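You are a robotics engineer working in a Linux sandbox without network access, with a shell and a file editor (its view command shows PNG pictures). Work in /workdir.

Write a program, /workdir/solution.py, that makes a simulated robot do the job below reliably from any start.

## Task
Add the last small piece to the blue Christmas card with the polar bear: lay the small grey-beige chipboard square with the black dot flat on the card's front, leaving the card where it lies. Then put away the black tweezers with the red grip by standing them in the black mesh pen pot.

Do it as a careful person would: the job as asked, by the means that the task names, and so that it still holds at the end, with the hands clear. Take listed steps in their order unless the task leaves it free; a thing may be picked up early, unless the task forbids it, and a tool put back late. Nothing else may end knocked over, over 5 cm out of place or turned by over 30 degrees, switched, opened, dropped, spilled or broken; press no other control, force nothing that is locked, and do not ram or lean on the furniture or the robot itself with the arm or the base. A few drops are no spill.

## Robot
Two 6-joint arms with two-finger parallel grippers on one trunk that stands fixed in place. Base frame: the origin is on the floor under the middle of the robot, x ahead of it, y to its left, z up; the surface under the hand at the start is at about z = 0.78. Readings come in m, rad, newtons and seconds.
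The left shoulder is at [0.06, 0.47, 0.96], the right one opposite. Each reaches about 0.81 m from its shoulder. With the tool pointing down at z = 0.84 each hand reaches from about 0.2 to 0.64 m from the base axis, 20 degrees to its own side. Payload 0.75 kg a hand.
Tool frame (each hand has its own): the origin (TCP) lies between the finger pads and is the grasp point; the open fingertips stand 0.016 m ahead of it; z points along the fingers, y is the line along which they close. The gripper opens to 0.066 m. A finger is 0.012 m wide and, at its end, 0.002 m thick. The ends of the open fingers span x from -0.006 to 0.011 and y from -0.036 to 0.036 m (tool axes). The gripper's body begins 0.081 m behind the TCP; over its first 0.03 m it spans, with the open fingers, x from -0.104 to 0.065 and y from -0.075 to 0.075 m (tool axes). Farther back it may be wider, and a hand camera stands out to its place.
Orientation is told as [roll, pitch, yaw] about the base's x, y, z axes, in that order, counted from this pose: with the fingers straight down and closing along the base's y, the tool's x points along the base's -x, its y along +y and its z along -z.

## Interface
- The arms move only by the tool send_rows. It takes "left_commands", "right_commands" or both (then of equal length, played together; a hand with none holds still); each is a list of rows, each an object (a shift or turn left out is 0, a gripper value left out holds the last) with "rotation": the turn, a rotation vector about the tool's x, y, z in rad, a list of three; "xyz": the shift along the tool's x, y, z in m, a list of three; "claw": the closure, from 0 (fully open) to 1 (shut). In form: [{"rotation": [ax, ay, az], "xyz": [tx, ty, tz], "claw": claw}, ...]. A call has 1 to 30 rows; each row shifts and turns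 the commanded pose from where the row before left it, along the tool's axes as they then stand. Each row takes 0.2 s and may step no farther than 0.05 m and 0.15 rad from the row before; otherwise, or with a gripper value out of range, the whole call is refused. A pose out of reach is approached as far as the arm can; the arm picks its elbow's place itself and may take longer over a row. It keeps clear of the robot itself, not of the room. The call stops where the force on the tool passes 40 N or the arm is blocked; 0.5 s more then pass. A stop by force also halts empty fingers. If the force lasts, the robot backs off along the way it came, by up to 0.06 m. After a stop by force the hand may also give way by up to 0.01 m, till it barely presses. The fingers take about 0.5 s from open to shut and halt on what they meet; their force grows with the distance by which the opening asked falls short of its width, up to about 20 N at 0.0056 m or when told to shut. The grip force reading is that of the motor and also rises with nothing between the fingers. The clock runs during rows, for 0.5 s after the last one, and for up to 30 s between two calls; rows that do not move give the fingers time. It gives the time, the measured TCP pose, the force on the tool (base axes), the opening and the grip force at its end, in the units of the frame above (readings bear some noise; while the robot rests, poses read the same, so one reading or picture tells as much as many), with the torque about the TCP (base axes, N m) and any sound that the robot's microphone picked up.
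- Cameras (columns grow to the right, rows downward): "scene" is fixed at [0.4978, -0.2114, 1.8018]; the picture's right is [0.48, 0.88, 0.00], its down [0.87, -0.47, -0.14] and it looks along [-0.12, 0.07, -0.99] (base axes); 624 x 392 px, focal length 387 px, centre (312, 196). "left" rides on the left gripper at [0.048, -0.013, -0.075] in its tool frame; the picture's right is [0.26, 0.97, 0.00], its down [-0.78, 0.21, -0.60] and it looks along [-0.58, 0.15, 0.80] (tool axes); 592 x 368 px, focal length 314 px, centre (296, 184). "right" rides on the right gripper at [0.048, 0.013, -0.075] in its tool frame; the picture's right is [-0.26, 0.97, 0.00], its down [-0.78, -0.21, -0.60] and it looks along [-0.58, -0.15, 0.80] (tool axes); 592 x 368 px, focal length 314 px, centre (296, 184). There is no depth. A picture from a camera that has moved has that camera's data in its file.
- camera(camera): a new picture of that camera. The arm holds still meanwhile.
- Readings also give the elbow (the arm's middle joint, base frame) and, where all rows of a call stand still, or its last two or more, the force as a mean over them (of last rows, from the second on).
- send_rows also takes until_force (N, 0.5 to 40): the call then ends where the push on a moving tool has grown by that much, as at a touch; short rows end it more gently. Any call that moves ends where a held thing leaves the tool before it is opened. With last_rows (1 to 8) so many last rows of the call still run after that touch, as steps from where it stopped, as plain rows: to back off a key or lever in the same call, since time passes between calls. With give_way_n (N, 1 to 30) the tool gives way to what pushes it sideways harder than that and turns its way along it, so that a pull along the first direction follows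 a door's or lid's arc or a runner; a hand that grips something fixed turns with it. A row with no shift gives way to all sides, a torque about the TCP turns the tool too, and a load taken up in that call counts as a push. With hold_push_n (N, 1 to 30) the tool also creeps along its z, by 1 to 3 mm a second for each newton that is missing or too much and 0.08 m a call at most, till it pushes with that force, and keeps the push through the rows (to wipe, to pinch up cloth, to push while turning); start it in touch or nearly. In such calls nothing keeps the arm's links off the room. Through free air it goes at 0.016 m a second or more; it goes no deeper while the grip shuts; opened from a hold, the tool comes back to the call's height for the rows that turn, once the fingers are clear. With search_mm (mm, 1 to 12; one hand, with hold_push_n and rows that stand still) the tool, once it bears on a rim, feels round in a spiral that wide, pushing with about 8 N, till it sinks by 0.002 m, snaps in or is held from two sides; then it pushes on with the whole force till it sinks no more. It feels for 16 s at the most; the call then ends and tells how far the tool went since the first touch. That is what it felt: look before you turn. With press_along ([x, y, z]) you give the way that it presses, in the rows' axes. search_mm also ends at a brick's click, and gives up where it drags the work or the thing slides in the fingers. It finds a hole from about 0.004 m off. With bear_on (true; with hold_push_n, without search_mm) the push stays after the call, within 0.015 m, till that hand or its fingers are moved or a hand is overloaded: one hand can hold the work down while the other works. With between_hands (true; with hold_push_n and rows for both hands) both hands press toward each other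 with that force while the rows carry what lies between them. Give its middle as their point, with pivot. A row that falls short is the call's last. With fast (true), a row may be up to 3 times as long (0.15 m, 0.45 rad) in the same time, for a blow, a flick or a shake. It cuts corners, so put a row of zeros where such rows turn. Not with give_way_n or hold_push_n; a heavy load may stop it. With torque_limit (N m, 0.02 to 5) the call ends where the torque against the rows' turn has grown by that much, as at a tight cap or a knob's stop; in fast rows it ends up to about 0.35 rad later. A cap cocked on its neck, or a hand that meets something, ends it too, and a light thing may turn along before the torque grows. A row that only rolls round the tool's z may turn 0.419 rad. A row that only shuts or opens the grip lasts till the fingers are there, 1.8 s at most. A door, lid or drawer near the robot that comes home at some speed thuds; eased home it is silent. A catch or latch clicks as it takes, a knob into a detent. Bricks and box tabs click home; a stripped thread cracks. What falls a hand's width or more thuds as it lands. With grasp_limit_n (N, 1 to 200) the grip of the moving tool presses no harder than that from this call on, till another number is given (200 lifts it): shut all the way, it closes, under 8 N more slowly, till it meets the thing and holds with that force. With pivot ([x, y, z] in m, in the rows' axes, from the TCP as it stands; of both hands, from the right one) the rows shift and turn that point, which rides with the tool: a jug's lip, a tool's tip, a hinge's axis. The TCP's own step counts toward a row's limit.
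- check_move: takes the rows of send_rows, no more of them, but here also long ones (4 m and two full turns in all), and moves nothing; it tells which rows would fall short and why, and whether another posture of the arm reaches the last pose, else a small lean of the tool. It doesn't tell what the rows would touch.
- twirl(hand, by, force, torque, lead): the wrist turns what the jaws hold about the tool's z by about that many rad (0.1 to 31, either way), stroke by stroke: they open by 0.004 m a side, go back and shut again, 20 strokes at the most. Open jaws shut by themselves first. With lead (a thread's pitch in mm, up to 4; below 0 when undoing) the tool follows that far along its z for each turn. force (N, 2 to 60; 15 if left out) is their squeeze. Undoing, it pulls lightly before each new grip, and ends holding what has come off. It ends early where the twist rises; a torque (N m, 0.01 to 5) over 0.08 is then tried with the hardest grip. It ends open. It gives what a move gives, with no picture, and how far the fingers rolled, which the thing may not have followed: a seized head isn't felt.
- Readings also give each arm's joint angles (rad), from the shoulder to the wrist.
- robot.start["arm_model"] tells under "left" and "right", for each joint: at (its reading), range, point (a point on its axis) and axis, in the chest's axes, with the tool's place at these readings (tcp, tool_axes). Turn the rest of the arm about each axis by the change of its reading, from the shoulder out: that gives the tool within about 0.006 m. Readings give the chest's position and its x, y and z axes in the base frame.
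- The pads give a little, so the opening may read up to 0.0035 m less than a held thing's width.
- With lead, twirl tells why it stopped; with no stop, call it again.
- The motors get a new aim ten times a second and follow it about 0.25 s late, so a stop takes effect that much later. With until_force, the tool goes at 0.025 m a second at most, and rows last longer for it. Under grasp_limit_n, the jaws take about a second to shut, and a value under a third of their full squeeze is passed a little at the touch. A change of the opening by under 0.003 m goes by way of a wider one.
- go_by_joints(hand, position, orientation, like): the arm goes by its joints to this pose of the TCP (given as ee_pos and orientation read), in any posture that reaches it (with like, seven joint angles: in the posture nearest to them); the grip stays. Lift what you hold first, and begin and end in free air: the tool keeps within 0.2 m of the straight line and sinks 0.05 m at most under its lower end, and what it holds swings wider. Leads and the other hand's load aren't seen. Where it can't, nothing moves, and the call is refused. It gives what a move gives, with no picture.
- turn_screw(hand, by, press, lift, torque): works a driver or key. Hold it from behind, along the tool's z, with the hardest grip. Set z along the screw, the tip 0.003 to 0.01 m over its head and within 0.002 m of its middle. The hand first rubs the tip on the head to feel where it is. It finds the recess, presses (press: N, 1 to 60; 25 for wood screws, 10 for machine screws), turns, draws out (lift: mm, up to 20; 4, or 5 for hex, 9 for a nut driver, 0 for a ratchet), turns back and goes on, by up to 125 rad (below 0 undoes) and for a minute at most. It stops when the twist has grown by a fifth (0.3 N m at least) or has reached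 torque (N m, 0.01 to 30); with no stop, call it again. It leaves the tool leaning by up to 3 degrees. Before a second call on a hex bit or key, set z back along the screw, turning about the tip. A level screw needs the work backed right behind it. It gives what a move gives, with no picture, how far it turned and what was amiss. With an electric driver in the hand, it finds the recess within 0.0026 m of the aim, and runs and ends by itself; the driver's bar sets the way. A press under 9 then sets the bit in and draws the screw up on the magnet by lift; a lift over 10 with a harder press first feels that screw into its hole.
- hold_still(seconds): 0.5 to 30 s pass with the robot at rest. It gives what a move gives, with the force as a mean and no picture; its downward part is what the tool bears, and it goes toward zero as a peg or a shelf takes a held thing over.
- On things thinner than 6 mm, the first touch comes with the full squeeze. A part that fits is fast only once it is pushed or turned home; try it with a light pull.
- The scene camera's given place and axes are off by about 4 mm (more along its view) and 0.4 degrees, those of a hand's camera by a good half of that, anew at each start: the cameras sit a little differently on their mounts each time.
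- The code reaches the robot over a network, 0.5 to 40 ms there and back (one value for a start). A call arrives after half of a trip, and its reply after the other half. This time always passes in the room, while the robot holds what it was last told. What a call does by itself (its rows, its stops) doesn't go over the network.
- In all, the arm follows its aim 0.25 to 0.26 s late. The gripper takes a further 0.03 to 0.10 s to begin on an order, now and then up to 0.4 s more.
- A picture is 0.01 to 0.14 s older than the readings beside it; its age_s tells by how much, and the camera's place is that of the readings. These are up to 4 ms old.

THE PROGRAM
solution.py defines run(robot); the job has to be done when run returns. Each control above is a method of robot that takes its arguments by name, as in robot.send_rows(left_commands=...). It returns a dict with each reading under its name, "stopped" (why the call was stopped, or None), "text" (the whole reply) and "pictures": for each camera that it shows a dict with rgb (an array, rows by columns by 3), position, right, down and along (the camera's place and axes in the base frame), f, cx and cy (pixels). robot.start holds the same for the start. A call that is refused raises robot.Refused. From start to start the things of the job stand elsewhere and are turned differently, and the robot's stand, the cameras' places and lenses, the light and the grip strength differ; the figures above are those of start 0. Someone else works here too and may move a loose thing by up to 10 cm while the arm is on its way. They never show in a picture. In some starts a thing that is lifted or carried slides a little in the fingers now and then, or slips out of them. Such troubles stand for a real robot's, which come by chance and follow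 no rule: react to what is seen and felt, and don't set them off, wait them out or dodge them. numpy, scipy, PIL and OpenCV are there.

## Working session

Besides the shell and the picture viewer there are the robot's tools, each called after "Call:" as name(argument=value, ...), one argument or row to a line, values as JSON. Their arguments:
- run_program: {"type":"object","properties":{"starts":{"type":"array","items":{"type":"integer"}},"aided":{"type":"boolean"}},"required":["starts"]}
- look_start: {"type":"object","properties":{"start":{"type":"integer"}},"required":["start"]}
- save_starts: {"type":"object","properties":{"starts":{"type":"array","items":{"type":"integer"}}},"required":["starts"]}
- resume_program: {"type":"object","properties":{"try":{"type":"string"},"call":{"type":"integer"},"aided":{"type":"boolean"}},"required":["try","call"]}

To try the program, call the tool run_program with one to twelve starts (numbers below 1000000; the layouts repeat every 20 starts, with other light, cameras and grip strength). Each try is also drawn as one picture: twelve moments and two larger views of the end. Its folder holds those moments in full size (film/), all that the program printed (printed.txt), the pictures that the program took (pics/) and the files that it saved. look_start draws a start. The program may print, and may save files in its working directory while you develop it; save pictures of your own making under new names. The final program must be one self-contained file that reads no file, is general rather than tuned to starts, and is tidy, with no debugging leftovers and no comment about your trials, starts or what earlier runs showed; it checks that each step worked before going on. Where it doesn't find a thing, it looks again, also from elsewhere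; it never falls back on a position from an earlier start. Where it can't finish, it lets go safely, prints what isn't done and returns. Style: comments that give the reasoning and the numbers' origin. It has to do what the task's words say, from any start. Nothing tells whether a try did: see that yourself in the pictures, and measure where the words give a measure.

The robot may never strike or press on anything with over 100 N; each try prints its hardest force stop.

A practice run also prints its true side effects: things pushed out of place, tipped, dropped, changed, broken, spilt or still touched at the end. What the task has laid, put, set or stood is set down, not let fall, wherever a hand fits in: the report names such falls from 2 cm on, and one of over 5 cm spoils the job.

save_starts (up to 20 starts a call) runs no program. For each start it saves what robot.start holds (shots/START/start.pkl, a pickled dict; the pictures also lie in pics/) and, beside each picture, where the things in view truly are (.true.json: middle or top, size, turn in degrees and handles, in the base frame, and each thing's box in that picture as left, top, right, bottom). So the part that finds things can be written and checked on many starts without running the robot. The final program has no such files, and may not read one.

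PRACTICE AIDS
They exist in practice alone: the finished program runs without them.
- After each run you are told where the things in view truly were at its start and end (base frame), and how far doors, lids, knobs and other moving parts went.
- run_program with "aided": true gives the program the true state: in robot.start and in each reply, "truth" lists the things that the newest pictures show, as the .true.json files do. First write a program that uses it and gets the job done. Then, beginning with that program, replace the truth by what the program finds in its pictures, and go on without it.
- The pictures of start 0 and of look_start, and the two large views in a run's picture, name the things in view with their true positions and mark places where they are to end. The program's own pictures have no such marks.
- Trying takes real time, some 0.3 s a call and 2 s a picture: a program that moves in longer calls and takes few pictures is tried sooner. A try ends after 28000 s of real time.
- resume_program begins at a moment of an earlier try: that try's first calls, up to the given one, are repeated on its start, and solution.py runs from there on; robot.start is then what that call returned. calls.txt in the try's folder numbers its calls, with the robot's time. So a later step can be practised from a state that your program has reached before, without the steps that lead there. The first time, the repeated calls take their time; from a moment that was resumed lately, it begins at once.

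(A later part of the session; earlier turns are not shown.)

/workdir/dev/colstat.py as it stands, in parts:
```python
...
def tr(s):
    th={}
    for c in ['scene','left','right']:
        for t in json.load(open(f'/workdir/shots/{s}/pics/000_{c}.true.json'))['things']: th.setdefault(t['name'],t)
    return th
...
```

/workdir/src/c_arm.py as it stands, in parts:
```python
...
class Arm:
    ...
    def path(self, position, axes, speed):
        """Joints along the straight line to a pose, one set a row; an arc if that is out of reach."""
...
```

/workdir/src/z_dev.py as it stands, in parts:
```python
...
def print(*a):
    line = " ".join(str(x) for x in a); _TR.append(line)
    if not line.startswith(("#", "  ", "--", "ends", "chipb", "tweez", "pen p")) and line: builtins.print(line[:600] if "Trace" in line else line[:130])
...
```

```bash
cd /workdir && cat src/c_arm.py && cat src/d_job.py
```

```text
# ---------------------------------------------------------------- the arm

JOINTS = [0, 1, 3, 4, 5, 6]     # the readings have a seventh entry that does not move


class Kinematics:
    """One arm: a waist, a shoulder and an elbow, then a wrist whose three axes meet in a point."""

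    def __init__(self, start, side):
        model = start["arm_model"][side]
        chest, chest_axes = np.array(start["chest position"]), np.array(start["chest axes"])
        self.points = np.array(model["point"])[JOINTS] @ chest_axes + chest
        self.axes = np.array(model["axis"])[JOINTS] @ chest_axes
        self.tcp = model["tcp"] @ chest_axes + chest
        self.tool = Rotation.from_matrix((model["tool_axes"] @ chest_axes).T).as_matrix()
        # From here on the model is told for all joints at zero.
        self.tcp, self.tool, self.points, self.axes = self.chain(-np.array(model["at"])[JOINTS])
        self.limits = np.array(model["range"])[JOINTS] + [0.1, -0.1]
        # A nearly straight elbow makes friction read as a large force, a nearly straight wrist
        # spins its two rolls, and a fully bent one brings the gripper up to the forearm.
        self.limits[2, 0] = 0.45
        self.limits[4] = 0.25, 2.03

    def chain(self, joints):
        """The TCP, the tool's axes, and a point on each joint's axis with that axis."""
        turn, shift, points, axes = np.eye(3), np.zeros(3), [], []
        for point, axis, step in zip(self.points, self.axes, rotation(self.axes * joints[:, None])):
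            points.append(turn @ point + shift)
            axes.append(turn @ axis)
            turn, shift = turn @ step, shift + turn @ (point - step @ point)
        return turn @ self.tcp + shift, turn @ self.tool, np.array(points), np.array(axes)

    def forward(self, joints):
        return self.chain(joints)[:2]

    def inverse(self, position, axes):
        """The joints for a pose, elbow up and wrist bent down; stretched if it is too far."""
        shoulder, elbow, wrist = self.points[[1, 2, 4]]
        aim = position + axes @ self.tool.T @ (wrist - self.tcp) - shoulder
        upper, fore = (complex(link[0], link[2]) for link in (elbow - shoulder, wrist - elbow))
        span = complex(np.hypot(*aim[:2]), aim[2])
        cosine = (abs(span) ** 2 - abs(upper) ** 2 - abs(fore) ** 2) / (2 * abs(upper * fore))
        bend = np.angle(fore / upper) + np.arccos(np.clip(cosine, -1, 1))
        dip = np.angle((upper + fore * np.exp(-1j * bend)) / span)
        joints = np.array([np.arctan2(aim[1], aim[0]) * np.sign(self.axes[0, 2]), dip, bend, 0, 0, 0])
        basis = np.column_stack([self.axes[3], self.axes[4], np.cross(self.axes[3], self.axes[4])])
        rest = self.tool @ self.forward(joints)[1].T @ axes @ self.tool.T
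        joints[3:] = Rotation.from_matrix(basis.T @ rest @ basis).as_euler("XYX")
        joints[5] *= np.sign(self.axes[3] @ self.axes[5])
        return joints

    def allows(self, joints):
        return bool(np.all((joints > self.limits[:, 0]) & (joints < self.limits[:, 1])))

    def lag(self, joints):
        """How far each joint's command is from the joint: by sag, and either way by friction.

        The figures are fitted to the readings; both grow with the lever that the weight has.
        """
        tcp, _, points, axes = self.chain(joints)
        outward = np.cross(axes[1], UP)
        arm, forearm = (points[4] - points[1]) @ outward - 0.45, (tcp - points[2]) @ outward - 0.3
        sag = [0, -0.017 - 0.05 * arm, -0.006 - 0.056 * forearm, -0.001, -0.001, 0]
        friction = [0.0026, 0.02 + 0.03 * arm, 0.008, 0.0036, 0.005, 0.0033]
        return np.array(sag), np.array(friction)


def on_finger(points, side, opening):
    """Points of a finger in tool axes; side is the sign of that finger's y."""
    return (np.asarray(points) + [0, opening / 2, 0]) * [1, side, 1]


def camera_mount(view, opening):
    """Where the hand's camera truly sits, from the fingertips' outline in a view in tool axes."""
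    corners = np.array([TIP_NEAR + 0.018 * EDGE_NEAR, TIP_NEAR, TIP_FAR, TIP_FAR + 0.015 * EDGE_FAR])
    shares = np.linspace(0.15, 0.85, 10)[:, None]
    edge = np.vstack([a + (b - a) * shares for a, b in zip(corners, corners[1:])])
    points = np.vstack([on_finger(edge, side, opening) for side in (-1, 1)])
    along = np.gradient(view.project(points).reshape(2, 3, -1, 2), axis=2)
    normals = (along[..., ::-1] * [1, -1] * np.reshape([1, -1], (2, 1, 1, 1))).reshape(-1, 2)
    normals /= np.linalg.norm(normals, axis=1, keepdims=True)

    def outline(shift):
        pixels = view.project(points - shift)
        return pixels, pixels + normals

    light = np.exp(view.tones[..., LIGHT])
    shifts = np.mgrid[-8:9, -8:9, -8:9].reshape(3, -1).T * 0.001
    pixels = outline(shifts[:, None])[0]
    score = capped(np.log(sample(light, pixels + 3 * normals) / sample(light, pixels - 3 * normals)), 0.7)
    shift, share = fit_outline(light, outline, shifts[score.sum(1).argmax()], np.full(3, 0.003))
    return view.position + shift, share


class Arm:
    """One arm with its camera. Poses in and out are true ones, as far as they are known."""

    def __init__(self, robot, side):
        self.robot, self.side, self.reply = robot, side, robot.start
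        self.model = Kinematics(robot.start, side)
        self.shoulder = self.model.points[1]
        self.twist, self.rise = np.eye(3), 0.0      # from the read pose to the true one
        # At rest the shoulder and the elbow hang this much under their command.
        self.command = self.joints + [0, -0.009, -0.006, 0, 0, 0]
        self.adrift = False                         # whether a stop has left the command unknown
        self.learnt_lag = np.zeros((2, 6))          # beyond the model's, turning back and forth
        picture = robot.start["pictures"][side]
        self.wood = wood_tone(picture)
        position, axes = self.read_pose
        self.given_mount = View(picture, self.wood).moved(position, axes.T, -position)
        self.mount, self.mount_quality = camera_mount(self.given_mount, self.opening)

    @property
    def read_pose(self):
        turn = Rotation.from_euler("xyz", self.reply[self.side + "_orientation"]).as_matrix()
        return np.array(self.reply[self.side + "_ee_pos"]), turn @ hand_axes(0.0)

    @property
    def pose(self):
        position, axes = self.read_pose
        return position + UP * self.rise, self.twist @ axes

    @property
    def joints(self):
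        return self.model.inverse(*self.read_pose)

    @property
    def opening(self):
        return self.reply[self.side + "_width"]

    def joints_for(self, position, axes):
        return self.model.inverse(position - UP * self.rise, self.twist.T @ axes)

    def reaches(self, position, axes):
        return self.model.allows(self.joints_for(position, axes))

    def bearing(self, place):
        return np.arctan2(*(place - self.shoulder)[1::-1])

    # ---- moving

    def send(self, commands, claw=None, **options):
        """Play joint commands as rows, one each."""
        for first in range(0, len(commands), 30):
            rows = []
            for command in commands[first:first + 30]:
                (p0, r0), (p1, r1) = self.model.forward(self.command), self.model.forward(command)
                rows.append({"xyz": (r0.T @ (p1 - p0)).tolist(),
                             "rotation": rotation_vector(r0.T @ r1).tolist(),
                             **({} if claw is None else {"claw": claw})})
                self.command = command
            self.reply = self.robot.send_rows(**{self.side + "_commands": rows}, **options)
            if self.reply["stopped"] or "out of reach" in self.reply["text"]:
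                self.command, self.adrift = self.joints, True
                raise Setback(self.reply["stopped"] or f"the {self.side} arm fell short")

    def path(self, position, axes, speed):
        """Joints along the straight line to a pose, one set a row; an arc if that is out of reach."""
        start, goal = self.joints, self.joints_for(position, axes)
        if not self.model.allows(goal):
            raise Setback(f"the {self.side} hand cannot reach {np.round(position, 3)}")
        begin, end = self.model.forward(start)[0], self.model.forward(goal)[0]
        # A row takes 0.2 s; the joints may turn 3 rad for each metre of that speed.
        length = max(np.linalg.norm(end - begin), np.linalg.norm(goal - start) / 3)
        count = int(length / (0.2 * speed)) + 1
        # The last row's way is spread over three, so that the arm does not swing on.
        shares = (np.r_[1:count, count - 0.45, count - 0.15, count] / count)[:, None]
        arc = start + (goal - start) * shares
        line = np.array([self.model.inverse(point, self.model.forward(joints)[1])
                         for point, joints in zip(begin + (end - begin) * shares, arc)])
        margin = np.minimum(line - self.model.limits[:, 0], self.model.limits[:, 1] - line)
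        return np.vstack([start, line if margin.min() > -0.08 else arc])

    def follow(self, path):
        """Lead each joint by its lag, the way that it turns. Gives the ways that they last turned."""
        ways, commands = np.zeros(6), [self.command]
        anchor = path[0]
        for joints in path[1:]:
            # Less than a step of the encoders (1.5 mrad) is not worth crossing the friction for.
            turning = np.abs(joints - anchor) > 0.001
            ways = np.where(turning, np.sign(joints - anchor), ways)
            anchor = np.where(turning, joints, anchor)
            sag, friction = self.model.lag(joints)
            learnt = self.learnt_lag.mean(0) + ways * np.diff(self.learnt_lag, axis=0)[0] / 2
            command = joints + sag + ways * friction + learnt
            (p0, r0), (p1, r1) = self.model.forward(commands[-1]), self.model.forward(command)
            size = max(np.linalg.norm(p1 - p0) / 0.047, np.linalg.norm(rotation_vector(r0.T @ r1)) / 0.14)
            commands += list(np.linspace(commands[-1], command, int(size) + 2)[1:])
        self.send(commands[1:])
        return ways

    def move(self, position, axes, speed=0.18, within=0.004):
        """Go through free air to a pose, and correct until the readings are this close to it."""
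        for _ in range(4):
            path = self.path(position, axes, speed)
            ways = self.follow(path)
            short = path[-1] - self.joints
            if self.adrift:
                # The arm sags after a stop; where the next move ends tells what the command is.
                self.command, self.adrift = self.command - short, False
            else:
                self.learnt_lag += 0.6 * np.clip(short, -0.008, 0.008) * [ways < 0, ways > 0]
                self.learnt_lag = np.clip(self.learnt_lag, -0.025, 0.025)
            if np.linalg.norm(self.pose[0] - position) < within:
                return
        if np.linalg.norm(self.pose[0] - position) > within + 0.006:
            raise Setback(f"the {self.side} hand is held up on its way")

    def shift(self, offset, **options):
        position, axes = self.pose
        self.move(position + offset, axes, **options)

    def touch_down(self, position, axes, press):
        """Lower onto a surface expected at this pose, until the hand stays `press` above its aim.

        The force readings are mostly friction, but the soft arm is a spring of under 1 N a mm.
        Gives how far above the expected height the hand has stopped.
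        """
        for depth in np.arange(press + 0.001, press + 0.012, 0.002):
            self.follow(self.path(position - UP * depth, axes, 0.02))
            above = self.pose[0][2] - position[2]
            if above + depth > press:
                # Left like this, the joints would creep on and pin the fingers to the table.
                neutral = self.joints + self.model.lag(self.joints)[0] + self.learnt_lag.mean(0)
                self.send(np.linspace(self.command, neutral, 4)[1:3])
                return self.pose[0][2] - position[2]
        raise Setback("no surface was felt where it was seen")

    def set_opening(self, opening, **options):
        self.send([self.command] * 2, float(np.clip(1 - opening / FULL_OPENING, 0, 1)), **options)

    def grip(self, force):
        """Shut the fingers with this force, wait until they stand, and give their opening."""
        for _ in range(5):
            before = self.opening
            self.set_opening(0.0, grasp_limit_n=force)
            if abs(before - self.opening) < 0.0004:
                break
        return self.opening

    # ---- looking

    def look(self):
        """A view from the hand with the fingers blanked out; view.hand is the hand's pose then."""
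        view = View(self.robot.camera(camera=self.side)["pictures"][self.side], self.wood)
        axes = view.axes @ self.given_mount.axes.T
        position = view.position - axes @ self.given_mount.position
        if self.mount_quality < 0.95 and self.opening > 0.06:
            again = camera_mount(view.moved(position, axes.T, -position), self.opening)
            if again[1] > self.mount_quality:
                self.mount, self.mount_quality = again
        view.position = position + axes @ self.mount
        blade = [TIP_NEAR, TIP_FAR, TIP_NEAR + 0.065 * EDGE_NEAR, TIP_FAR + 0.085 * EDGE_FAR,
                 [-0.02, 0.07, -0.05]]
        root = [[0.016, 0.024, -0.029], [0.016, 0.09, -0.029], [-0.02, 0.07, -0.05]]
        hidden = np.zeros(view.tones.shape[:2], np.uint8)
        for side in (-1, 1):
            for part in (blade, root):
                pixels = view.project(position + on_finger(part, side, self.opening) @ axes.T)
                cv2.fillConvexPoly(hidden, cv2.convexHull(np.int32(np.round(pixels))), 1)
        view.tones[cv2.dilate(hidden, np.ones((5, 5))) > 0] = np.nan
        view = view.moved(position, self.twist, UP * self.rise)
        view.hand = position + UP * self.rise, self.twist @ axes
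        return view

    def level(self, first, second, places):
        """Correct the hand's pose from two views and a thing's place in each; gives the second anew."""
        position, axes = second.hand
        turn, rise = level_error((first, second), (first.hand[0], position), places)
        if np.linalg.norm(rotation_vector(turn @ self.twist)) > 12 * DEG or abs(self.rise + rise) > 0.02:
            raise Setback("the pictures give no likely tilt and height of the hand")
        self.twist, self.rise = turn @ self.twist, self.rise + rise
        view = second.moved(position, turn, UP * rise)
        view.hand = position + UP * rise, turn @ axes
        return view

    def forget_level(self):
        """The correction holds only near the posture in which it was found."""
        self.twist, self.rise = np.eye(3), 0.0


# ---------------------------------------------------------------- choosing poses

# How a thing is taken: with what opening and squeeze, and the widths that tell that
# it is held. The views are where the hand looks from, from the grasp pose in tool axes: far enough
< truncated lines 286-316 >
...ition + np.vstack([body] + [on_finger(edges, side, opening) for side in (-1, 1)]) @ axes.T
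    gaps = [abs(level_distance(points, pot.place) - POT_RADIUS), points[:, 2] - pot.place[2] - POT_HEIGHT]
    return np.hypot(*np.maximum(gaps, 0)).min()


def strain(arm, position, axes, offsets):
    """A cost that grows as the elbow straightens and the wrist rolls; infinite out of reach.

    The poses at these offsets have to be in reach too, as has one 1 cm farther from the shoulder.
    """
    offsets = np.vstack([np.zeros(3), heading(arm.bearing(position)) * 0.01, offsets])
    if not all(arm.reaches(position + offset, axes) for offset in offsets):
        return np.inf
    joints = arm.joints_for(position, axes)
    return 0.6 * max(0, 0.9 - joints[2]) + 0.15 * abs(joints[3]) + 0.1 * joints[5] ** 2


def easiest_yaw(arm, thing, pitch, turns, pot):
    """The cost and the hand's yaw for holding the square here, out of these turns from its sides."""
    def cost(turn):
        axes = hand_axes(thing.yaw + turn, pitch)
        position = touching(thing.place, axes)
        if pot_clearance(position, axes, FULL_OPENING, pot) < 0.012:
            return np.inf
        return strain(arm, position, axes, axes @ SQUARE.views[0]) + abs(wrapped(turn, 90 * DEG))
    return min((cost(turn), thing.yaw + turn) for turn in turns)


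SIDE_TURNS = np.arange(0, 360, 90) * DEG
ALL_TURNS = np.arange(0, 360, 15) * DEG


def plan_square(arms, square, goal, pot):
    """The arm, yaw and pitch for taking the square so that it can be laid at the goal; or None.

    The hand may lean to reach farther, by the same angle at both ends so that the square stays flat.
    """
    best, plan = np.inf, None
    for pitch, arm in product(np.array([0, 10, 20, 28, 35]) * DEG, arms):
        cost, yaw = easiest_yaw(arm, square, pitch, SIDE_TURNS, pot)
        if pitch + cost < best:
            cost += pitch + easiest_yaw(arm, goal, pitch, ALL_TURNS, pot)[0]
            if cost < best:
                best, plan = cost, (arm, yaw, pitch)
    return plan


def goal_on(card):
    return Thing(on_thing(card, LAY_PLACE + UP * CARD_TOP), card.yaw)


def handover_place(scene):
    """A patch of bare wood midway between the arms, where one can lay the square for the other."""
    points, tones = scene.plan(TABLE_Z, 0.004, (0.38, 0.0), 0.14)
    room = cv2.distanceTransform(np.pad(np.uint8(is_wood(tones)), 1), cv2.DIST_L2, 3)[1:-1, 1:-1] * 0.004
    if room.max() < 0.04:
        raise Setback("no arm reaches both the square and the card")
    return Thing(points[peak((room >= 0.04) - np.abs(points[..., 1]))], 0.0)


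def plan_tweezers(arms, tweezers, pot):
    """The arm and its axes for taking the tweezers by their waist.

    The more the fingers lean toward the points, the less the hand has to swing to stand the
    tweezers up; beyond 35 degrees its camera comes too near the table. They also lean outward,
    best by about 18 degrees: that lengthens the reach and keeps the hand off what lies beyond.
    """
    best, plan = np.inf, None
    for arm, pitch, roll in product(arms, np.array([35, 25, 15, 5]) * DEG, np.arange(-27, 28, 3) * DEG):
        axes = hand_axes(tweezers.yaw, pitch, roll)
        position = touching(tweezers.place, axes)
        outward = 18 * DEG * np.sin(arm.bearing(position) - tweezers.yaw)
        cost = abs(roll - outward) - 2 * pitch + 5 * level_distance(pot.place, arm.shoulder)
        if cost < best:
            cost += strain(arm, position, axes, TWEEZERS.views @ axes.T)
        if cost < best and pot_clearance(position, axes, FULL_OPENING, pot) > 0.012:
            best, plan = cost, (arm, axes)
    if plan is None:
        raise Setback("the tweezers are out of reach")
    return plan


def plan_standing(arm, tail, points, pot):
    """How the hand stands the tweezers in the pot, given their two ends in tool axes.

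    They lean by 10 degrees or a little more, away from the hand, which then swings less far.
    Gives the hand's axes, and from the pot's foot: the TCP's place then, and a place to look from,
    off to the camera's side, where the shut fingers do not hide the pot.
    """
    best, plan = np.inf, None
    along = (points - tail) / np.linalg.norm(points - tail)
    for lean, yaw in product(np.array([10, 15, 20]) * DEG, ALL_TURNS):
        axes = Rotation.align_vectors(hand_axes(yaw, lean).T[[2, 1]], [along, [0, 1, 0]], [1000, 1])[0]
        axes = axes.as_matrix()
        inside = -np.r_[(axes @ (tail + points) / 2)[:2], axes[2] @ points - POT_FLOOR]
        beside = inside + OVER_POT + 0.07 * heading(yaw) - 0.085 * np.sign(arm.mount[1]) * heading(yaw + 90 * DEG)
        cost = strain(arm, pot.place + inside, axes, [OVER_POT, beside - inside]) + 2 * lean
        if cost < best and pot_clearance(pot.place + inside, axes, 0.025, pot) > 0.006:
            best, plan = cost, (axes, inside, beside)
    if plan is None:
        raise Setback("the pot is out of reach")
    return plan


# ---------------------------------------------------------------- the job

class Job:
    def __init__(self, robot):
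        self.robot = robot
        self.arms = [Arm(robot, "left"), Arm(robot, "right")]
        self.wood = wood_tone(robot.start["pictures"]["scene"])
        self.pot = None
        self.taken_from = {}    # for an arm that has gripped something: its pose there

    def scene(self):
        return View(self.robot.camera(camera="scene")["pictures"]["scene"], self.wood)

    def park(self, arm):
        """Draw the hand back along its fingers and rest it where it hides none of the work."""
        position, axes = arm.pose
        rest = arm.shoulder + [0.19, 0.05 * np.sign(arm.shoulder[1]), 0.14]
        if position[2] < SAFE_Z - 0.01:
            arm.move(backed_off(position, axes), axes, within=0.02)
        arm.forget_level()
        if np.linalg.norm(position - rest) > 0.03:
            arm.move(rest, hand_axes(0.0), within=0.02)

    def find(self, finder, name, scene):
        """Find a thing in the fixed camera's picture, or else look round with each hand."""
        thing = finder(scene) or finder(self.scene())
        for arm in self.arms:
            for inward in (20 * DEG, 55 * DEG):
                if thing is None:
                    yaw = -inward * np.sign(arm.shoulder[1])
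                    arm.move(arm.shoulder + heading(yaw) * 0.36 + UP * 0.05, hand_axes(yaw), within=0.02)
                    thing = finder(arm.look())
            self.park(arm)
        if thing is None:
            raise Setback(f"no camera shows {name}")
        return thing

    def take(self, arm, grasp, thing, axes):
        """Close in on a thing by the hand's camera, stand the fingers beside it, and grip it."""
        def pose_at(seen):
            turned = rotation(UP * (seen.yaw - yaw)) @ axes
            return touching(seen.place, turned, grasp.opening), turned

        def look_from(offset, seen, **options):
            position, turned = pose_at(seen)
            arm.move(position + offset, turned, **options)
            return arm.look()

        def found_again(view, before, within):
            seen = grasp.finder(view, before)
            if seen is None or level_distance(seen.place, before.place) > within:
                raise Setback(f"the hand does not see {grasp.name} at the same place as before")
            return Thing(seen.place, yaw + wrapped(seen.yaw - yaw, 90 * DEG))

        yaw = thing.yaw
        far, near = grasp.views @ axes.T
        arm.move(backed_off(pose_at(thing)[0] + far, axes), axes, within=0.02)
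        first = look_from(far, thing)
        thing = found_again(first, thing, 0.05)
        second = look_from(near, thing)
        second = arm.level(first, second, (thing.place, found_again(second, thing, 0.02).place))
        thing = found_again(second, thing, 0.05)
        arm.set_opening(grasp.opening)
        for _ in range(3):
            for _ in range(3):
                thing = found_again(look_from(UP * 0.012, thing, speed=0.08, within=0.002), thing, 0.012)
                if level_distance(arm.pose[0], pose_at(thing)[0]) < 0.002:
                    break
            # The touch tells the hand's height better than the pictures did, and so the thing's place.
            arm.rise -= arm.touch_down(*pose_at(thing), 0.003)
            with suppress(Setback):
                thing = found_again(arm.look(), thing, 0.015)
            print("    off", (pose_at(thing)[1].T @ (arm.pose[0] - pose_at(thing)[0]) * 1e3).round(1))
            if level_distance(arm.pose[0], pose_at(thing)[0]) < 0.0035:
                break
        self.taken_from[arm] = arm.pose
        arm.grip(grasp.force)
        self.check_held(arm, grasp)
        return thing

    def check_held(self, arm, grasp):
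        if not grasp.widths[0] < arm.opening < grasp.widths[1]:
            raise Setback(f"the fingers are {arm.opening * 1000:.0f} mm apart and do not hold {grasp.name}")

    def carry(self, arm, position, axes, speed=0.12):
        """Take what the hand holds straight to a pose, or over the pot if that is in the way."""
        start, start_axes = arm.pose
        turn = rotation_vector(axes @ start_axes.T)
        way = [(start + (position - start) * share, rotation(turn * share) @ start_axes)
               for share in np.linspace(0, 1, 25)]
        if min(pot_clearance(*pose, arm.opening, self.pot) for pose in way) < 0.01:
            for point, point_axes in (way[0], way[-1]):
                arm.move(np.r_[point[:2], max(point[2], SAFE_Z)], point_axes, speed, within=0.02)
        arm.move(position, axes, speed)

    def set_down(self, arm, position, axes):
        """Feel for the surface, ease off so that the opening fingers drag nothing, and let go."""
        arm.move(position + UP * 0.007, axes, speed=0.05)
        arm.touch_down(position, axes, 0.0025)
        arm.shift(UP * 0.001, speed=0.02)
        trace(arm, "eased")
        arm.set_opening(arm.opening + 0.009)
        del self.taken_from[arm]
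        arm.shift(UP * 0.015, speed=0.05)

    def clear_hands(self):
        """Put back whatever a hand still holds, and park both arms with open fingers."""
        for arm in self.arms:
            if arm in self.taken_from and arm.grip(SQUARE.force) > 0.004:
                position, axes = self.taken_from[arm]
                self.carry(arm, position + UP * max(CARRY_HEIGHT, arm.pose[0][2] - position[2]), axes)
                self.set_down(arm, position, axes)
            self.taken_from.pop(arm, None)
            if arm.opening < 0.016:
                arm.set_opening(0.02)
                arm.shift(UP * 0.003, speed=0.03)
                arm.set_opening(0.032)
                arm.shift(UP * 0.025, speed=0.03)
            self.park(arm)
            if arm.opening < 0.06:
                arm.set_opening(FULL_OPENING)

    def place_square(self):
        scene = self.scene()
        square = self.find(find_square, SQUARE.name, scene)
        card = self.find(find_card, "the card", scene)
        self.pot = find_pot(scene)
        plan = plan_square(self.arms, square, goal_on(card), self.pot)
        goal = goal_on(card) if plan else handover_place(scene)
        arm, yaw, pitch = plan or plan_square(self.arms, square, goal, self.pot) or (None,) * 3
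        if arm is None:
            raise Setback("the square is out of reach")
        self.take(arm, SQUARE, square, hand_axes(yaw, pitch))
        arm.shift(UP * (CARRY_HEIGHT + CARD_TOP), speed=0.05)
        trace(arm, "lifted")
        for _ in range(4):
            self.check_held(arm, SQUARE)
            axes = hand_axes(easiest_yaw(arm, goal, pitch, ALL_TURNS, self.pot)[1], pitch)
            self.carry(arm, touching(goal.place, axes) + UP * CARRY_HEIGHT, axes)
            if plan is None:
                self.set_down(arm, touching(goal.place, axes), axes)
                raise Setback("the square has to change hands")
            seen = find_card(arm.look(), card)
            if seen is None:
                raise Setback("the card is no longer under the hand")
            # From so close the bear is hidden, so the card's top is taken to be where it was.
            card = Thing(seen.place, card.yaw + wrapped(seen.yaw - card.yaw, np.pi))
            before, goal = goal, goal_on(card)
            if level_distance(goal.place, before.place) < 0.015:
                break
        else:
            raise Setback("the card shows at another place each time")
        self.check_held(arm, SQUARE)
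        self.set_down(arm, touching(goal.place, axes), axes)
        arm.set_opening(FULL_OPENING)
        arm.move(touching(goal.place, axes) + axes @ SQUARE.views[0], axes)
        view = arm.look()
        square, card = find_square(view), find_card(view, card)
        if not (square and card and level_distance(square.place, goal_on(card).place) < 0.015):
            raise Setback("the square does not lie at its place on the card")

    def stow_tweezers(self):
        scene = self.scene()
        pot = self.pot = self.find(find_pot, "the pot", scene)
        tweezers = self.find(find_tweezers, TWEEZERS.name, scene)
        arm, axes = plan_tweezers(self.arms, tweezers, pot)
        tweezers = self.take(arm, TWEEZERS, tweezers, axes)
        position, axes = arm.pose
        tail, points = (on_thing(tweezers, [TAIL, POINTS]) - position) @ axes
        trace(arm, "gripped")
        arm.shift(axes @ TWEEZERS.views[1], speed=0.06)
        trace(arm, "lifted")
        axes, inside, beside = plan_standing(arm, tail, points, pot)
        print("ends", tail, points)
        arm.move(np.r_[(0.7 * arm.pose[0] + 0.3 * pot.place)[:2], (pot.place + beside)[2] - 0.03], arm.pose[1], within=0.02)
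        arm.move(pot.place + beside, axes)
        pot = find_pot(arm.look(), pot.place, 0.18)
        if pot is None:
            raise Setback("no pot")
        arm.move(pot.place + inside + OVER_POT, axes)
        trace(arm, "over")
        arm.move(pot.place + inside + UP * 0.06, axes, speed=0.08)
        trace(arm, "in")
        arm.move(pot.place + inside + UP * 0.004, axes, speed=0.05)
        trace(arm, "low")
        arm.set_opening(0.025)
        del self.taken_from[arm]
        trace(arm, "released")
        arm.shift(-axes[:, 2] * 0.03 + UP * 0.02, speed=0.05)
        arm.move(pot.place + inside + OVER_POT, axes)
        arm.set_opening(FULL_OPENING)
        trace(arm, "out")


def backed_off(position, axes):
    """The place back along the fingers from which the hand is clear of everything on the table."""
    return position + axes[:, 2] * max(0.0, SAFE_Z - position[2]) / axes[2, 2]


def run(robot):
    job = Job(robot)
    for step in (job.place_square, job.stow_tweezers):
        for _ in range(3):
            try:
                job.clear_hands()
                step()
                break
            except Setback as why:
                print("Setback:", why)
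    job.clear_hands()
```

```bash
cd /workdir && sed -n 1,40p src/d_job.py && cat src/z_dev.py && cat dev/tr.sh && cat dev/rep.py && cat dev/pics.py && cat dev/tplan.py && cat dev/tsee.py; ls runs shots
```

```text
# ---------------------------------------------------------------- choosing poses

# How a thing is taken: with what opening and squeeze, and the widths that tell that
# it is held. The views are where the hand looks from, from the grasp pose in tool axes: far enough
# apart to level it by.
Grasp = namedtuple("Grasp", "name finder opening force widths views")
# 7 mm to spare on each side of the board, and a squeeze light enough not to buckle it.
SQUARE = Grasp("the square", find_square, 0.05, 10, (0.029, 0.04),
               np.array([[0.03, 0, -0.10], [0, 0, -0.055]]))
# The tweezers lie among other things: the fingers open only 5 mm wider a side than their waist,
# and the hand keeps farther back while they are still wide open.
TWEEZERS = Grasp("the tweezers", find_tweezers, 0.018, 12, (0.004, 0.013),
                 np.array([[0.04, 0, -0.13], [0.025, 0, -0.075]]))
CARRY_HEIGHT = 0.018                # of the square: over the card's bow, yet hardly a fall
OVER_POT = UP * (POT_HEIGHT + 0.02)  # from standing in the pot to where the points clear its rim


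def touching(place, axes, opening=0.0):
    """The TCP's position when the fingertips stand on a level surface, either side of this place."""
    corners = np.array([TIP_NEAR, TIP_FAR]) @ axes.T
    # An upright finger stands on its whole end, a leaning one on its lower corner.
    weights = np.exp(-corners[:, 2] / 0.003)
    # The finger's outer side stands out 2 mm beyond its inner face, and is as much wider.
    lowest = corners[:, 2].min() - abs(axes[2, 1]) * opening / 2 - 0.002 * np.abs(axes[2, :2]).sum()
    return place - np.r_[weights @ corners[:, :2] / weights.sum(), lowest]


def pot_clearance(position, axes, opening, pot):
    """The gap between the pot's wall and the fingers' edges or the front of the gripper's body."""
    if pot is None:
        return np.inf
    body = np.mgrid[-0.104:0.065:8j, -0.075:0.075:7j, -0.081:-0.081:1j].reshape(3, -1).T
    back = np.linspace(0, 0.1, 11)[:, None]
    edges = np.vstack([TIP_NEAR + back * EDGE_NEAR, TIP_FAR + back * EDGE_FAR])
    points = position + np.vstack([body] + [on_finger(edges, side, opening) for side in (-1, 1)]) @ axes.T
    gaps = [abs(level_distance(points, pot.place) - POT_RADIUS), points[:, 2] - pot.place[2] - POT_HEIGHT]
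    return np.hypot(*np.maximum(gaps, 0)).min()




# ================================================================ DEV ONLY
import pickle, time as _time, traceback
np.set_printoptions(suppress=True, linewidth=200, precision=4)
LOG = []
import builtins
_TR = []
def print(*a):
    line = " ".join(str(x) for x in a); _TR.append(line)
    if not line.startswith(("#", "  ", "--", "ends", "chipb", "tweez", "pen p")) and line: builtins.print(line[:600] if "Trace" in line else line[:130])
def _truth(r):
    o = []
    for t in r.get("truth", []):
        if t["name"] in ("chipboard square", "tweezers", "pen pot", "card front"):
            k = (tuple(t["centre"]), t.get("yaw"), t.get("tilt"), t.get("now"))
            if _truth.last.get(t["name"]) != k:
                o.append(f"{t['name'][:8]}{list(k[0])} y{k[1]} t{k[2]}" + (f" now{k[3]}" if k[3] else ""))
            _truth.last[t["name"]] = k
    return " ".join(o)
_truth.last = {}
class _Spy:
    def __init__(s, robot):
        s.r = robot; s.start = robot.start; s.Refused = robot.Refused; s.n = 0
        LOG.append(dict(tag="start", r=robot.start)); s.last = robot.start
    def __getattr__(s, name):
        def call(**kw):
            r = getattr(s.r, name)(**kw); s.n += 1
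            if name != "camera": s.last = r
            LOG.append(dict(tag="pic" if name == "camera" else name, r=r, kw=kw, cam=kw.get("camera"), last=s.last, n=s.n))
            return r
        return call
def _wrap(name):
    f = getattr(Arm, name)
    def g(self, *a, **k):
        n0 = self.robot.n; res = "!"
        try:
            res = f(self, *a, **k); return res
        finally:
            p, R = self.pose; o = ""
            if name in ("move", "touch_down"):
                o = f"to {np.round(a[0], 4)} err {((p - a[0]) * 1e3).round(1)} deg {(rotation_vector(R @ a[1].T) / DEG).round(1)} F {self.reply[self.side + '_ft_force']}"
            if name == "level": o = f"twist {(rotation_vector(self.twist) / DEG).round(1)} rise {self.rise * 1e3:.1f}"
            if name == "look":
                LOG[-1].update(twist=self.twist, rise=self.rise, mount=self.mount)
            print(f"#{self.robot.n}({self.robot.n - n0}) t{self.reply['time_s']} {self.side[0]} {name} {o} w{self.opening * 1e3:.1f}/{self.reply[self.side + '_grasp_force']}",
                  "!" if isinstance(res, str) else "", _truth(LOG[-1]["r"]))
    setattr(Arm, name, g)
for _n in ("move", "touch_down", "grip", "level", "look", "set_opening"): _wrap(_n)
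def _wrapf(name):
    f = globals()[name]
    def g(*a, **k):
        r = f(*a, **k)
        print("   ", name, None if r is None else f"{(r.place * 1e3).round(1)} y{r.yaw / DEG:.1f}" if isinstance(r, Thing) else r)
        return r
    globals()[name] = g
for _n in ("find_square", "find_card", "find_pot", "find_tweezers"): _wrapf(_n)
SQUARE = SQUARE._replace(finder=find_square); TWEEZERS = TWEEZERS._replace(finder=find_tweezers)
def trace(arm, tag):
    print("--", tag); arm.look()
_run = run
def run(robot):
    print(_truth(robot.start))
    spy = _Spy(robot)
    try: _run(spy); spy.camera(camera="scene"); print("# end", _truth(LOG[-1]["r"]))
    except Exception: print("Trace", traceback.format_exc()[-550:])
    finally: pickle.dump(LOG, open("log.pkl", "wb")); open("trace.txt", "w").write("\n".join(_TR) + "\n")
#!/bin/bash
# tr.sh run start from to : condensed trace between call numbers
awk -v a=${3:-0} -v b=${4:-9999} '/^#[0-9]/{n=substr($1,2)+0} n>=a&&n<=b' /workdir/runs/$(printf %03d $1)_start$2/trace.txt | sed -E 's/ deg \[[^]]*\]//; s/ F \[[^]]*\]//; s/ t[0-9.]+ ([lr]) / \1 /; s/ +/ /g; s/\[ /[/g; s/ yNone tNone//; s/set_opening/open/; s/move to/mv/; s/0\.([0-9]{3})[0-9]?/.\1/g' | cut -c1-150
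from tplan import *
from explib import truth
class Rep:
    def __init__(s,run,start):
        s.L=load(run,start);s.F=Fake();s.F.start=s.L[0]['r'];s.J=Job(s.F);s.A=dict(zip(('left','right'),s.J.arms))
        s.E={e['n']:e for e in s.L[1:]};s.pics=[e['n'] for e in s.L if e['tag']=='pic']
        s.trace=open(f'/workdir/runs/{run:03d}_start{start}/trace.txt').read().split('\n')
    def view(s,n):
        e=s.E[n];s.F.r=e['r']
        if e['cam']=='scene': return s.J.scene()
        A=s.arm=s.A[e['cam']];A.reply=e['last'];A.twist,A.rise,A.mount=e['twist'],e['rise'],e['mount'];A.mount_quality=1
        return A.look()
    def truth(s,n,name):
        for e in s.L[n::-1]:
            t=truth(e['r'],name) if 'truth' in e['r'] else None
            if t: return t
    def before(s,pat):
        import re
        o=[];n=0
        for l in s.trace:
            m=re.match(r'#(\d+)',l)
            if m:n=int(m[1])
            if re.search(pat,l):o.append(n)
        return o
def lab(im,t):
    im=np.ascontiguousarray(im);cv2.putText(im,t,(5,22),0,.7,(0,255,255),2);return im
# pics.py cols scale crop(x0,y0,x1,y1 or -) run:start:n,n,n ...
import sys;sys.path.insert(0,'/workdir/dev')
from geo import *
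cols,scale=int(sys.argv[1]),float(sys.argv[2]);crop=None if sys.argv[3]=='-' else [int(x) for x in sys.argv[3].split(',')]
ims=[];lab=[]
for a in sys.argv[4:]:
    run,start,ns=a.split(':');L=load(int(run),start)
    for n in ns.split(','):
        e=[e for e in L if e['tag']=='pic' and e['n']>=int(n)][0]
        im=np.ascontiguousarray(e['r']['pictures'][e['cam']]['rgb'][...,::-1])
        if crop: im=im[crop[1]:crop[3],crop[0]:crop[2]]
        im=(255*(im/255.)**0.7).astype('uint8')
        ims.append(im);lab.append(f"s{start} #{e['n']}")
mont(ims,cols,'/tmp/a.png',scale,lab)
from tarm import *
exec(open('/workdir/src/d_job.py').read())
from colstat import tr
def ypr(a):
    e=Rotation.from_matrix(a@np.diag([-1.,1,-1])).as_euler('ZXY',degrees=True);return (round(e[0]),round(-e[2]),round(e[1]))
if __name__=='__main__':
  for s in range(20):
    F=Fake();F.start=pickle.load(open(f'/workdir/shots/{s}/start.pkl','rb'))
    J=Job(F);v=View(F.start['pictures']['scene'],J.wood)
    sq,cd,pot,tw=find_square(v),find_card(v),find_pot(v),find_tweezers(v)
    t=time.time();o=[s]
    if sq and cd:
        goal=Thing(on_thing(cd,LAY_PLACE+UP*CARD_TOP),cd.yaw);p=plan_square(J.arms,sq,goal,pot)
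        o+=[p and (p[0].side,ypr(p[1]),ypr(p[2]),round(wrapped(ypr(p[2])[0]-cd.yaw/DEG,90)),p[0].joints_for(touching(goal.place,p[2]),p[2]).round(2)),round(time.time()-t,1)]
    if pot:
        t=time.time();a,ax=plan_tweezers(J.arms,tw,pot);pos=touching(waist_of(tw),ax)
        off,st=plan_standing(a,ax.T@heading(tw.yaw),ax.T@(on_thing(tw,[POINTS_X,0,.0045])-pos),pot)
        o+=[a.side,ypr(ax),a.joints_for(pos,ax).round(2),ypr(st),a.joints_for(pot.place+off,st).round(2),round(time.time()-t,1)]
    print(*o)
import sys,time,pickle;sys.path.insert(0,'/workdir/dev')
from colstat import tr
exec(open('/workdir/src/a_head.py').read()+open('/workdir/src/b_see.py').read())
np.set_printoptions(suppress=True,linewidth=200)
import glob
for s in sorted(int(x.split('/')[-1]) for x in glob.glob('/workdir/shots/*')):
    if len(sys.argv)>1 and s<int(sys.argv[1]): continue
    d=pickle.load(open(f'/workdir/shots/{s}/start.pkl','rb'));T=tr(s);p=d['pictures']['scene']
    v=View(p,wood_tone(p));out=[];t=time.time()
    for n,f in (('chipboard square',find_square),('card front',find_card),('pen pot',find_pot),('tweezers',find_tweezers)):
        r=f(v);q=T[n];yaw=q['yaw']*DEG if 'yaw' in q else np.arctan2(q['axis'][1],q['axis'][0])+np.pi/2
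        out.append('%-4s'%n[:4]+(' NONE             ' if r is None else '%4.0f%4.0f z%d %4.0fd'%(*((r.place-q['centre'])[:2]*1e3),round(r.place[2]*1e3)-780,wrapped(r.yaw-yaw)/DEG*(n!='pen pot'))))
    print('%3d'%s,' | '.join(out),'%.1fs'%(time.time()-t))
runs:
002_start1
003_start1
003_start2
003_start23
003_start7
004_start4
005_start0
005_start1
005_start2
005_start3
005_start5
005_start7
006_start0
006_start2
006_start3
006_start7
007_start10
007_start2
007_start3
007_start4
007_start5

shots:
0
1
10
11
12
13
14
15
16
17
18
19
2
3
4
5
6
7
8
9
```

View /workdir/start0/pics/000_scene.png

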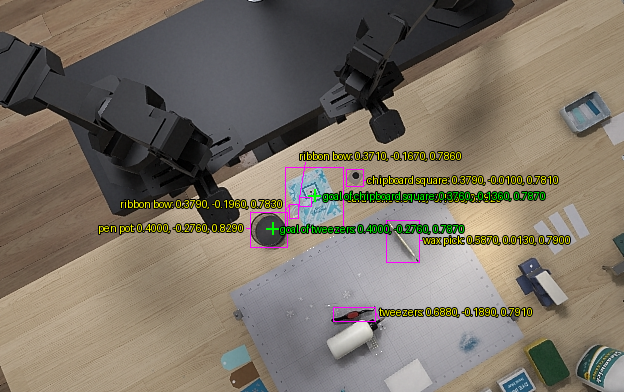

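```bash
cd /workdir && cat dev/colstat.py | head -20; cat dev/tarm.py | head -30; cat dev/geo.py | head -50; python3 - <<'E'
import sys;sys.path.insert(0,'dev')
from colstat import tr
import numpy as np
for s in range(20):
    T=tr(s)
    o=[]
    for n in ('chipboard square','card front','pen pot','tweezers'):
        q=T.get(n)
        if not q: o.append(n[:4]+' --'); continue
        yaw=q.get('yaw') if 'yaw' in q else np.degrees(np.arctan2(q['axis'][1],q['axis'][0]))+90
        o.append('%s %.3f %6.3f y%4.0f'%(n[:4],*q['centre'][:2],yaw))
    print('%2d'%s,' | '.join(o))
print(tr(0).keys()); print(tr(0)['tweezers'])
E
```

```text
from geo import *
import json
np.set_printoptions(suppress=True,linewidth=200)
def tr(s):
    th={}
    for c in ['scene','left','right']:
        for t in json.load(open(f'/workdir/shots/{s}/pics/000_{c}.true.json'))['things']: th.setdefault(t['name'],t)
    return th
def feat(v): v=np.log(np.asarray(v,float)+4);return np.array([v.mean(),v[0]-v[1],v[1]-v[2]])
if __name__=='__main__':
  S={}
  for s in range(20):
    d=pickle.load(open(f'../shots/{s}/start.pkl','rb'));T=tr(s)
    for h in ('scene','left','right'):
        c=Cam(d['pictures'][h])
        def med(b,dark=True):
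            o=c.ortho(*b,.002,.78).reshape(-1,3);l=o.mean(1);o=o[l>.55*np.percentile(c.rgb.mean(2),85)];return feat(np.median(o,0)) if len(o) else np.full(3,np.nan)
        wood=med((.32,.48,-.6,.5));S.setdefault('wood '+h,[]).append(wood);S.setdefault('mat '+h,[]).append(med((.52,.65,-.35,.1))-wood)
        if h!='scene': S.setdefault('finger',[]).append(feat(np.percentile(c.rgb[95:125,20:150].reshape(-1,3) if h=='left' else c.rgb[100:125,440:570].reshape(-1,3),80,axis=0))-wood);continue
        def at(P): uv=np.round(c.proj(P)).astype(int);return feat(c.rgb[uv[1],uv[0]])-wood
import sys,time,pickle;sys.path.insert(0,'/workdir/dev')
from geo import load,mont
exec(''.join(open('/workdir/src/'+f).read() for f in ('a_head.py','b_see.py','c_arm.py')))
np.set_printoptions(suppress=True,linewidth=200)
class Fake:
    def camera(s,camera): return s.r
def show(v):
    t=np.nan_to_num(v.tones,nan=-9);g=t[...,0]+(t[...,2]-t[...,1])/3
    return np.clip(np.dstack([np.exp(g-t[...,2])*120,np.exp(g)*150,np.exp(g+t[...,1])*165]),0,255).astype('uint8')
if __name__=='__main__':
  for s in range(20):
    F=Fake();F.start=pickle.load(open(f'/workdir/shots/{s}/start.pkl','rb'));o=[]
    for h in ('left','right'):
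        A=Arm(F,h);o+=[((A.mount-A.given_mount.position)*1e3).round(1),round(A.mount_quality,2),np.abs(A.joints-np.array(F.start[h+'_joint angles'])[JOINTS]).max().round(4),np.abs(A.model.forward(A.joints)[0]-A.read_pose[0]).max().round(4),A.wood.round(2)]
    if s%3==0 or min(o[1],o[6])<.9: print(s,*o)
  for s in (1,7,2,23):
    L=load(3,s);F=Fake();F.start=L[0]['r']
    for h,f,prs in (('left',find_square,[(1,2),(9,10)]),('right',find_tweezers,[(5,6),(9,8)])):
        A=Arm(F,h);E=[e for e in L if e['tag']=='pic' and e['cam']==h]
        def look(i): F.r=E[i]['r'];A.reply=E[i]['last'];return A.look()
        for i,j in prs:
            t=time.time();th=f(look(i));v=A.level(look(i),look(j),th.place)
            print(s,h,(rotation_vector(A.twist)/DEG).round(2),round(A.rise*1e3,1),[(None if x is None else ((x.place*1e3).round(1).tolist(),round(float(x.yaw/DEG),1))) for x in (f(look(i)),f(v))],round(time.time()-t,1))
  L=load(2);F.start=L[0]['r'];ims=[]
  for h in ('left','right'):
    A=Arm(F,h);E=[e for e in L if e['tag']=='pic' and e['cam']==h]
    for i in ((3,5,6,7) if h=='left' else (3,4)): ims.append(show(look(i)))
  mont(ims,3,'/tmp/a.png',.7)
import numpy as np,cv2,pickle
from scipy.spatial.transform import Rotation as Rot
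from mont import mont
class Cam:
    def __init__(s,p):
        s.rgb=p['rgb'];s.p=np.array(p['position'],float)
        s.R=Rot.from_matrix(np.c_[p['right'],p['down'],p['along']]).as_matrix()
        s.K=np.array([[p['f'],0,p['cx']-.5],[0,p['f'],p['cy']-.5],[0,0,1]])
    def proj(s,X):
        c=(np.asarray(X,float)-s.p)@s.R@s.K.T
        return c[...,:2]/c[...,2:]
    def ray(s,uv):
        uv=np.asarray(uv,float)
        return np.concatenate([uv,np.ones(uv.shape[:-1]+(1,))],-1)@np.linalg.inv(s.K).T@s.R.T
    def hit(s,uv,z):
        d=s.ray(uv);return s.p+d*((z-s.p[2])/d[...,2:])
    def ortho(s,x0,x1,y0,y1,res,z,img=None):
        X,Y=np.meshgrid(np.arange(x0,x1,res),np.arange(y0,y1,res),indexing='ij')
        P=np.stack([X,Y,np.full_like(X,z)],-1)
        uv=s.proj(P).astype('float32'); uv[((P-s.p)@s.R[:,2])<0]=-10
        return cv2.remap(s.rgb if img is None else img,uv[...,0],uv[...,1],cv2.INTER_CUBIC)
def load(run):
    import glob
    return pickle.load(open(glob.glob(f'/workdir/runs/{run:03d}_*/log.pkl')[0],'rb'))
def load(run,start=None):
    import glob
    return pickle.load(open(glob.glob(f'/workdir/runs/{run:03d}_start{"*" if start is None else start}/log.pkl')[0],'rb'))
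 0 chip 0.379 -0.010 y  29 | card 0.374 -0.136 y  -5 | pen  0.400 -0.276 y -44 | twee 0.688 -0.189 y -99
 1 chip 0.404  0.144 y -39 | card 0.394  0.001 y  35 | pen  0.355 -0.306 y  70 | twee 0.688 -0.189 y -99
 2 chip 0.391  0.155 y 160 | card 0.396 -0.002 y -77 | pen  0.365 -0.376 y-160 | twee 0.688 -0.189 y -99
 3 chip 0.383  0.049 y  -1 | card 0.388 -0.069 y  98 | pen  0.321 -0.287 y-111 | twee 0.688 -0.189 y -99
 4 chip 0.397  0.176 y -56 | card 0.393  0.021 y  27 | pen  0.422 -0.325 y-126 | twee 0.688 -0.189 y -99
 5 chip 0.388  0.221 y 165 | card 0.402 -0.063 y -77 | pen  0.441 -0.239 y -70 | twee 0.688 -0.189 y -99
 6 chip 0.379  0.224 y-124 | card 0.384  0.000 y 120 | pen  0.442 -0.390 y-121 | twee 0.688 -0.189 y -99
 7 chip 0.410  0.149 y -99 | card 0.413 -0.053 y 248 | pen  0.324 -0.271 y-122 | twee 0.688 -0.139 y -99
 8 chip 0.402  0.107 y  41 | card 0.401 -0.133 y 141 | pen  0.449 -0.304 y -33 | twee 0.688 -0.189 y -99
 9 chip 0.369  0.217 y 180 | card 0.385 -0.002 y -14 | pen  0.339 -0.240 y 168 | twee 0.688 -0.189 y -99
10 chip 0.378  0.258 y 107 | card 0.373  0.081 y 215 | pen  0.428 -0.351 y  -8 | twee 0.688 -0.139 y -99
11 chip 0.371  0.196 y  51 | card 0.377  0.033 y  12 | pen  0.385 -0.243 y-127 | twee 0.688 -0.189 y -99
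12 chip 0.388  0.224 y 176 | card 0.387 -0.004 y -22 | pen  0.406 -0.375 y  -6 | twee 0.688 -0.189 y -99
13 chip 0.378  0.184 y -26 | card 0.381  0.048 y 257 | pen  0.393 -0.297 y 166 | twee 0.688 -0.189 y -99
14 chip 0.381  0.200 y 156 | card 0.371  0.012 y 185 | pen  0.363 -0.388 y-135 | twee 0.688 -0.189 y -99
15 chip 0.376  0.131 y -87 | card 0.384 -0.017 y -62 | pen  0.325 -0.316 y -51 | twee 0.688 -0.189 y -99
16 chip 0.395  0.216 y 119 | card 0.403  0.032 y  54 | pen  0.413 -0.351 y 176 | twee 0.688 -0.139 y -99
17 chip 0.384  0.159 y  25 | card 0.381 -0.073 y 114 | pen  0.371 -0.299 y -89 | twee 0.688 -0.189 y -99
18 chip 0.408  0.212 y  -2 | card 0.399 -0.006 y 251 | pen  0.365 -0.400 y-131 | twee 0.688 -0.189 y -99
19 chip 0.377  0.170 y  31 | card 0.395 -0.040 y  67 | pen  0.425 -0.243 y 155 | twee 0.688 -0.189 y -99
dict_keys(['chipboard square', 'tweezers', 'pen pot', 'card front', 'ribbon bow', 'wax pick'])
{'name': 'tweezers', 'centre': [0.688, -0.189, 0.791], 'size': [0.12, 0.017, 0.009], 'yaw': -99.0, 'tilt': 2, 'foot_top_z': [0.786, 0.796], 'box': [333, 307, 375, 321]}
```

```bash
cd /workdir && cat src/z_exp.py; grep -n "tweezers\[" runs/007_start2/trace.txt | cut -c1-190 | head -40; cat runs/007_start2/printed.txt | tail -20
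```

```text
def _T(name):
    for e in LOG[::-1]:
        for t in e["r"].get("truth", []):
            if t["name"] == name: return t
def _watch(arm, name, n):
    o = []
    for i in range(n):
        arm.send([arm.command] * 3); t = _T(name)
        o.append((((np.array(t["centre"]) - arm.read_pose[0]) * 1e3).round().astype(int).tolist(), t["tilt"], round(arm.opening * 1e3, 1)))
    print("    watch", *o)

VAR = [(30, 35, 0, 15, 12), (36, 35, 6, 8, 12), (30, 45, 0, 8, 200), (22, 35, 0, 15, 12), (36, 35, 13, 0, 12), (30, 40, 6, 6, 200), (50, 35, 15, 0, 200), (22, 45, 0, 8, 200)]
def _run(robot):
    job = Job(robot); job.clear_hands(); arm = job.arms[1]; home = None
    k0 = int(robot.start["left_ee_pos"][0] * 1e4) % 4 * 2
    for k in range(8):
        d, pitch, roll, skew, force = v = VAR[(k + k0) % 8]
        RIVET[0], PAD[0] = -d / 1e3, 0.054 - d / 1e3
        try:
            scene = job.scene(); tw = find_tweezers(scene); job.pot = find_pot(scene)
            if tw is None: break
            T0 = _T("tweezers"); home = home or T0
            axes = hand_axes(tw.yaw - skew * DEG, pitch * DEG, -roll * DEG)
            job.take(arm, TWEEZERS._replace(force=force, opening=0.02 if d < 25 else 0.023 if d < 40 else 0.027, widths=(0.004, 0.02)), tw, axes)
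            t0 = arm.reply["time_s"]; T = _T("tweezers"); w = round(arm.opening * 1e3, 1), T["tilt"], T["yaw"] - T0["yaw"]
            trace(arm, "gripped"); p0, a0 = arm.pose
            try:
                arm.move(p0 + [-0.012, -0.012, 0.007], rotation(UP * (T0["yaw"] - T["yaw"]) * DEG * .5) @ a0, speed=0.05); _watch(arm, "tweezers", 6); T = _T("tweezers")
                print("v", v, w, "held", round(arm.opening * 1e3, 1), T["tilt"])
                turn = rotation(UP * (home["yaw"] - T["yaw"]) * DEG); p, a = arm.pose
                p = np.r_[(home["centre"] + turn @ (p - T["centre"]))[:2], p0[2]]; a = turn @ a
                for r in range(16):
                    a2 = rotation(-heading(tw.yaw) * r * DEG) @ a
                    if arm.reaches(p + [.005, 0, 0], a2): break
                arm.grip(5); job.taken_from[arm] = p + UP * .001, a2
                job.set_down(arm, *job.taken_from[arm])
            except Setback as why: print("v", v, w, "LOST after", round(arm.reply["time_s"] - t0, 1), str(why)[:40])
        except Setback as why: print("v", v, why)
        try: job.clear_hands()
        except Setback as why: print("Setback:", why); job.clear_hands()
1:chipboar[0.391, 0.155, 0.781] y160.0 t0 tweezers[0.688, -0.189, 0.791] y-99.0 t2 pen pot[0.365, -0.376, 0.829] y-160.0 t0 card fro[0.396, -0.002, 0.782] yNone tNone
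19:#13(2) t26.4 r touch_down to [ 0.6801 -0.2007  0.8081] err [2.  0.5 2. ] deg [ 0.6 -0.1 -0.5] F [-14.3, -3.9, 3.2] w22.6/0.1  tweezers[0.692, -0.189, 0.791] y-99.0 t1
23:#15(1) t28.1 r set_opening  w14.0/10.1  tweezers[0.69, -0.188, 0.791] y-96.0 t1
28:#18(1) t31.7 r move to [ 0.6702 -0.2124  0.815 ] err [ 1.5 -1.7 -2.6] deg [-0.1 -0.  -0.1] F [27.2, 8.0, -6.4] w14.0/10.0  tweezers[0.68, -0.202, 0.795] y-97.0 t1
31:#25(1) t39.5 r set_opening  w14.3/7.5  tweezers[0.68, -0.203, 0.796] y-97.0 t2
33:#26(1) t41.4 r move to [ 0.6793 -0.2016  0.816 ] err [ 0.1 -0.6 -2.5] deg [-0.2 -0.   0.2] F [2.0, 0.8, 1.8] w14.0/6.9  tweezers[0.688, -0.19, 0.796] y-99.0 t2
34:#28(2) t43.9 r touch_down to [ 0.6793 -0.2016  0.809 ] err [-0.4 -0.2 -0.8] deg [ 0.  -0.1 -0.1] F [-11.3, -3.5, 0.6] w14.0/7.1  tweezers[0.687, -0.19, 0.791] y-99.0 t2
35:#29(1) t45.0 r move to [ 0.6789 -0.2018  0.8092] err [-1.5  0.2 -0.4] deg [-0.   0.5  0.2] F [11.5, 4.2, -6.9] w14.0/7.0  tweezers[0.686, -0.189, 0.791] y-99.0 t1
38:#31(1) t46.4 r set_opening  w23.1/0.0  tweezers[0.687, -0.189, 0.79] y-99.0 t0
49:#40(1) t64.2 r move to [ 0.6473 -0.2782  0.8479] err [ 1.2 -0.2  0.9] deg [ 0.1 -0.2  0. ] F [-21.9, -2.7, 2.3] w66.0/0.0  tweezers[0.702, -0.14, 0.79] y-99.0 t0
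v (36, 35, 13, 0, 12) (14.0, 1, 3.0) held 14.0 2
v (30, 40, 6, 6, 200) the hand does not see the tweezers at the same place as before
v (50, 35, 15, 0, 200) the right hand cannot reach [ 0.696 -0.14   0.821]
v (22, 45, 0, 8, 200) the right hand cannot reach [ 0.694 -0.167  0.817]
v (30, 35, 0, 15, 12) the right hand cannot reach [ 0.696 -0.16   0.818]
v (36, 35, 6, 8, 12) the right hand cannot reach [ 0.695 -0.156  0.819]
v (30, 45, 0, 8, 200) the right hand cannot reach [ 0.697 -0.158  0.817]
v (22, 35, 0, 15, 12) the right hand cannot reach [ 0.694 -0.169  0.818]
```

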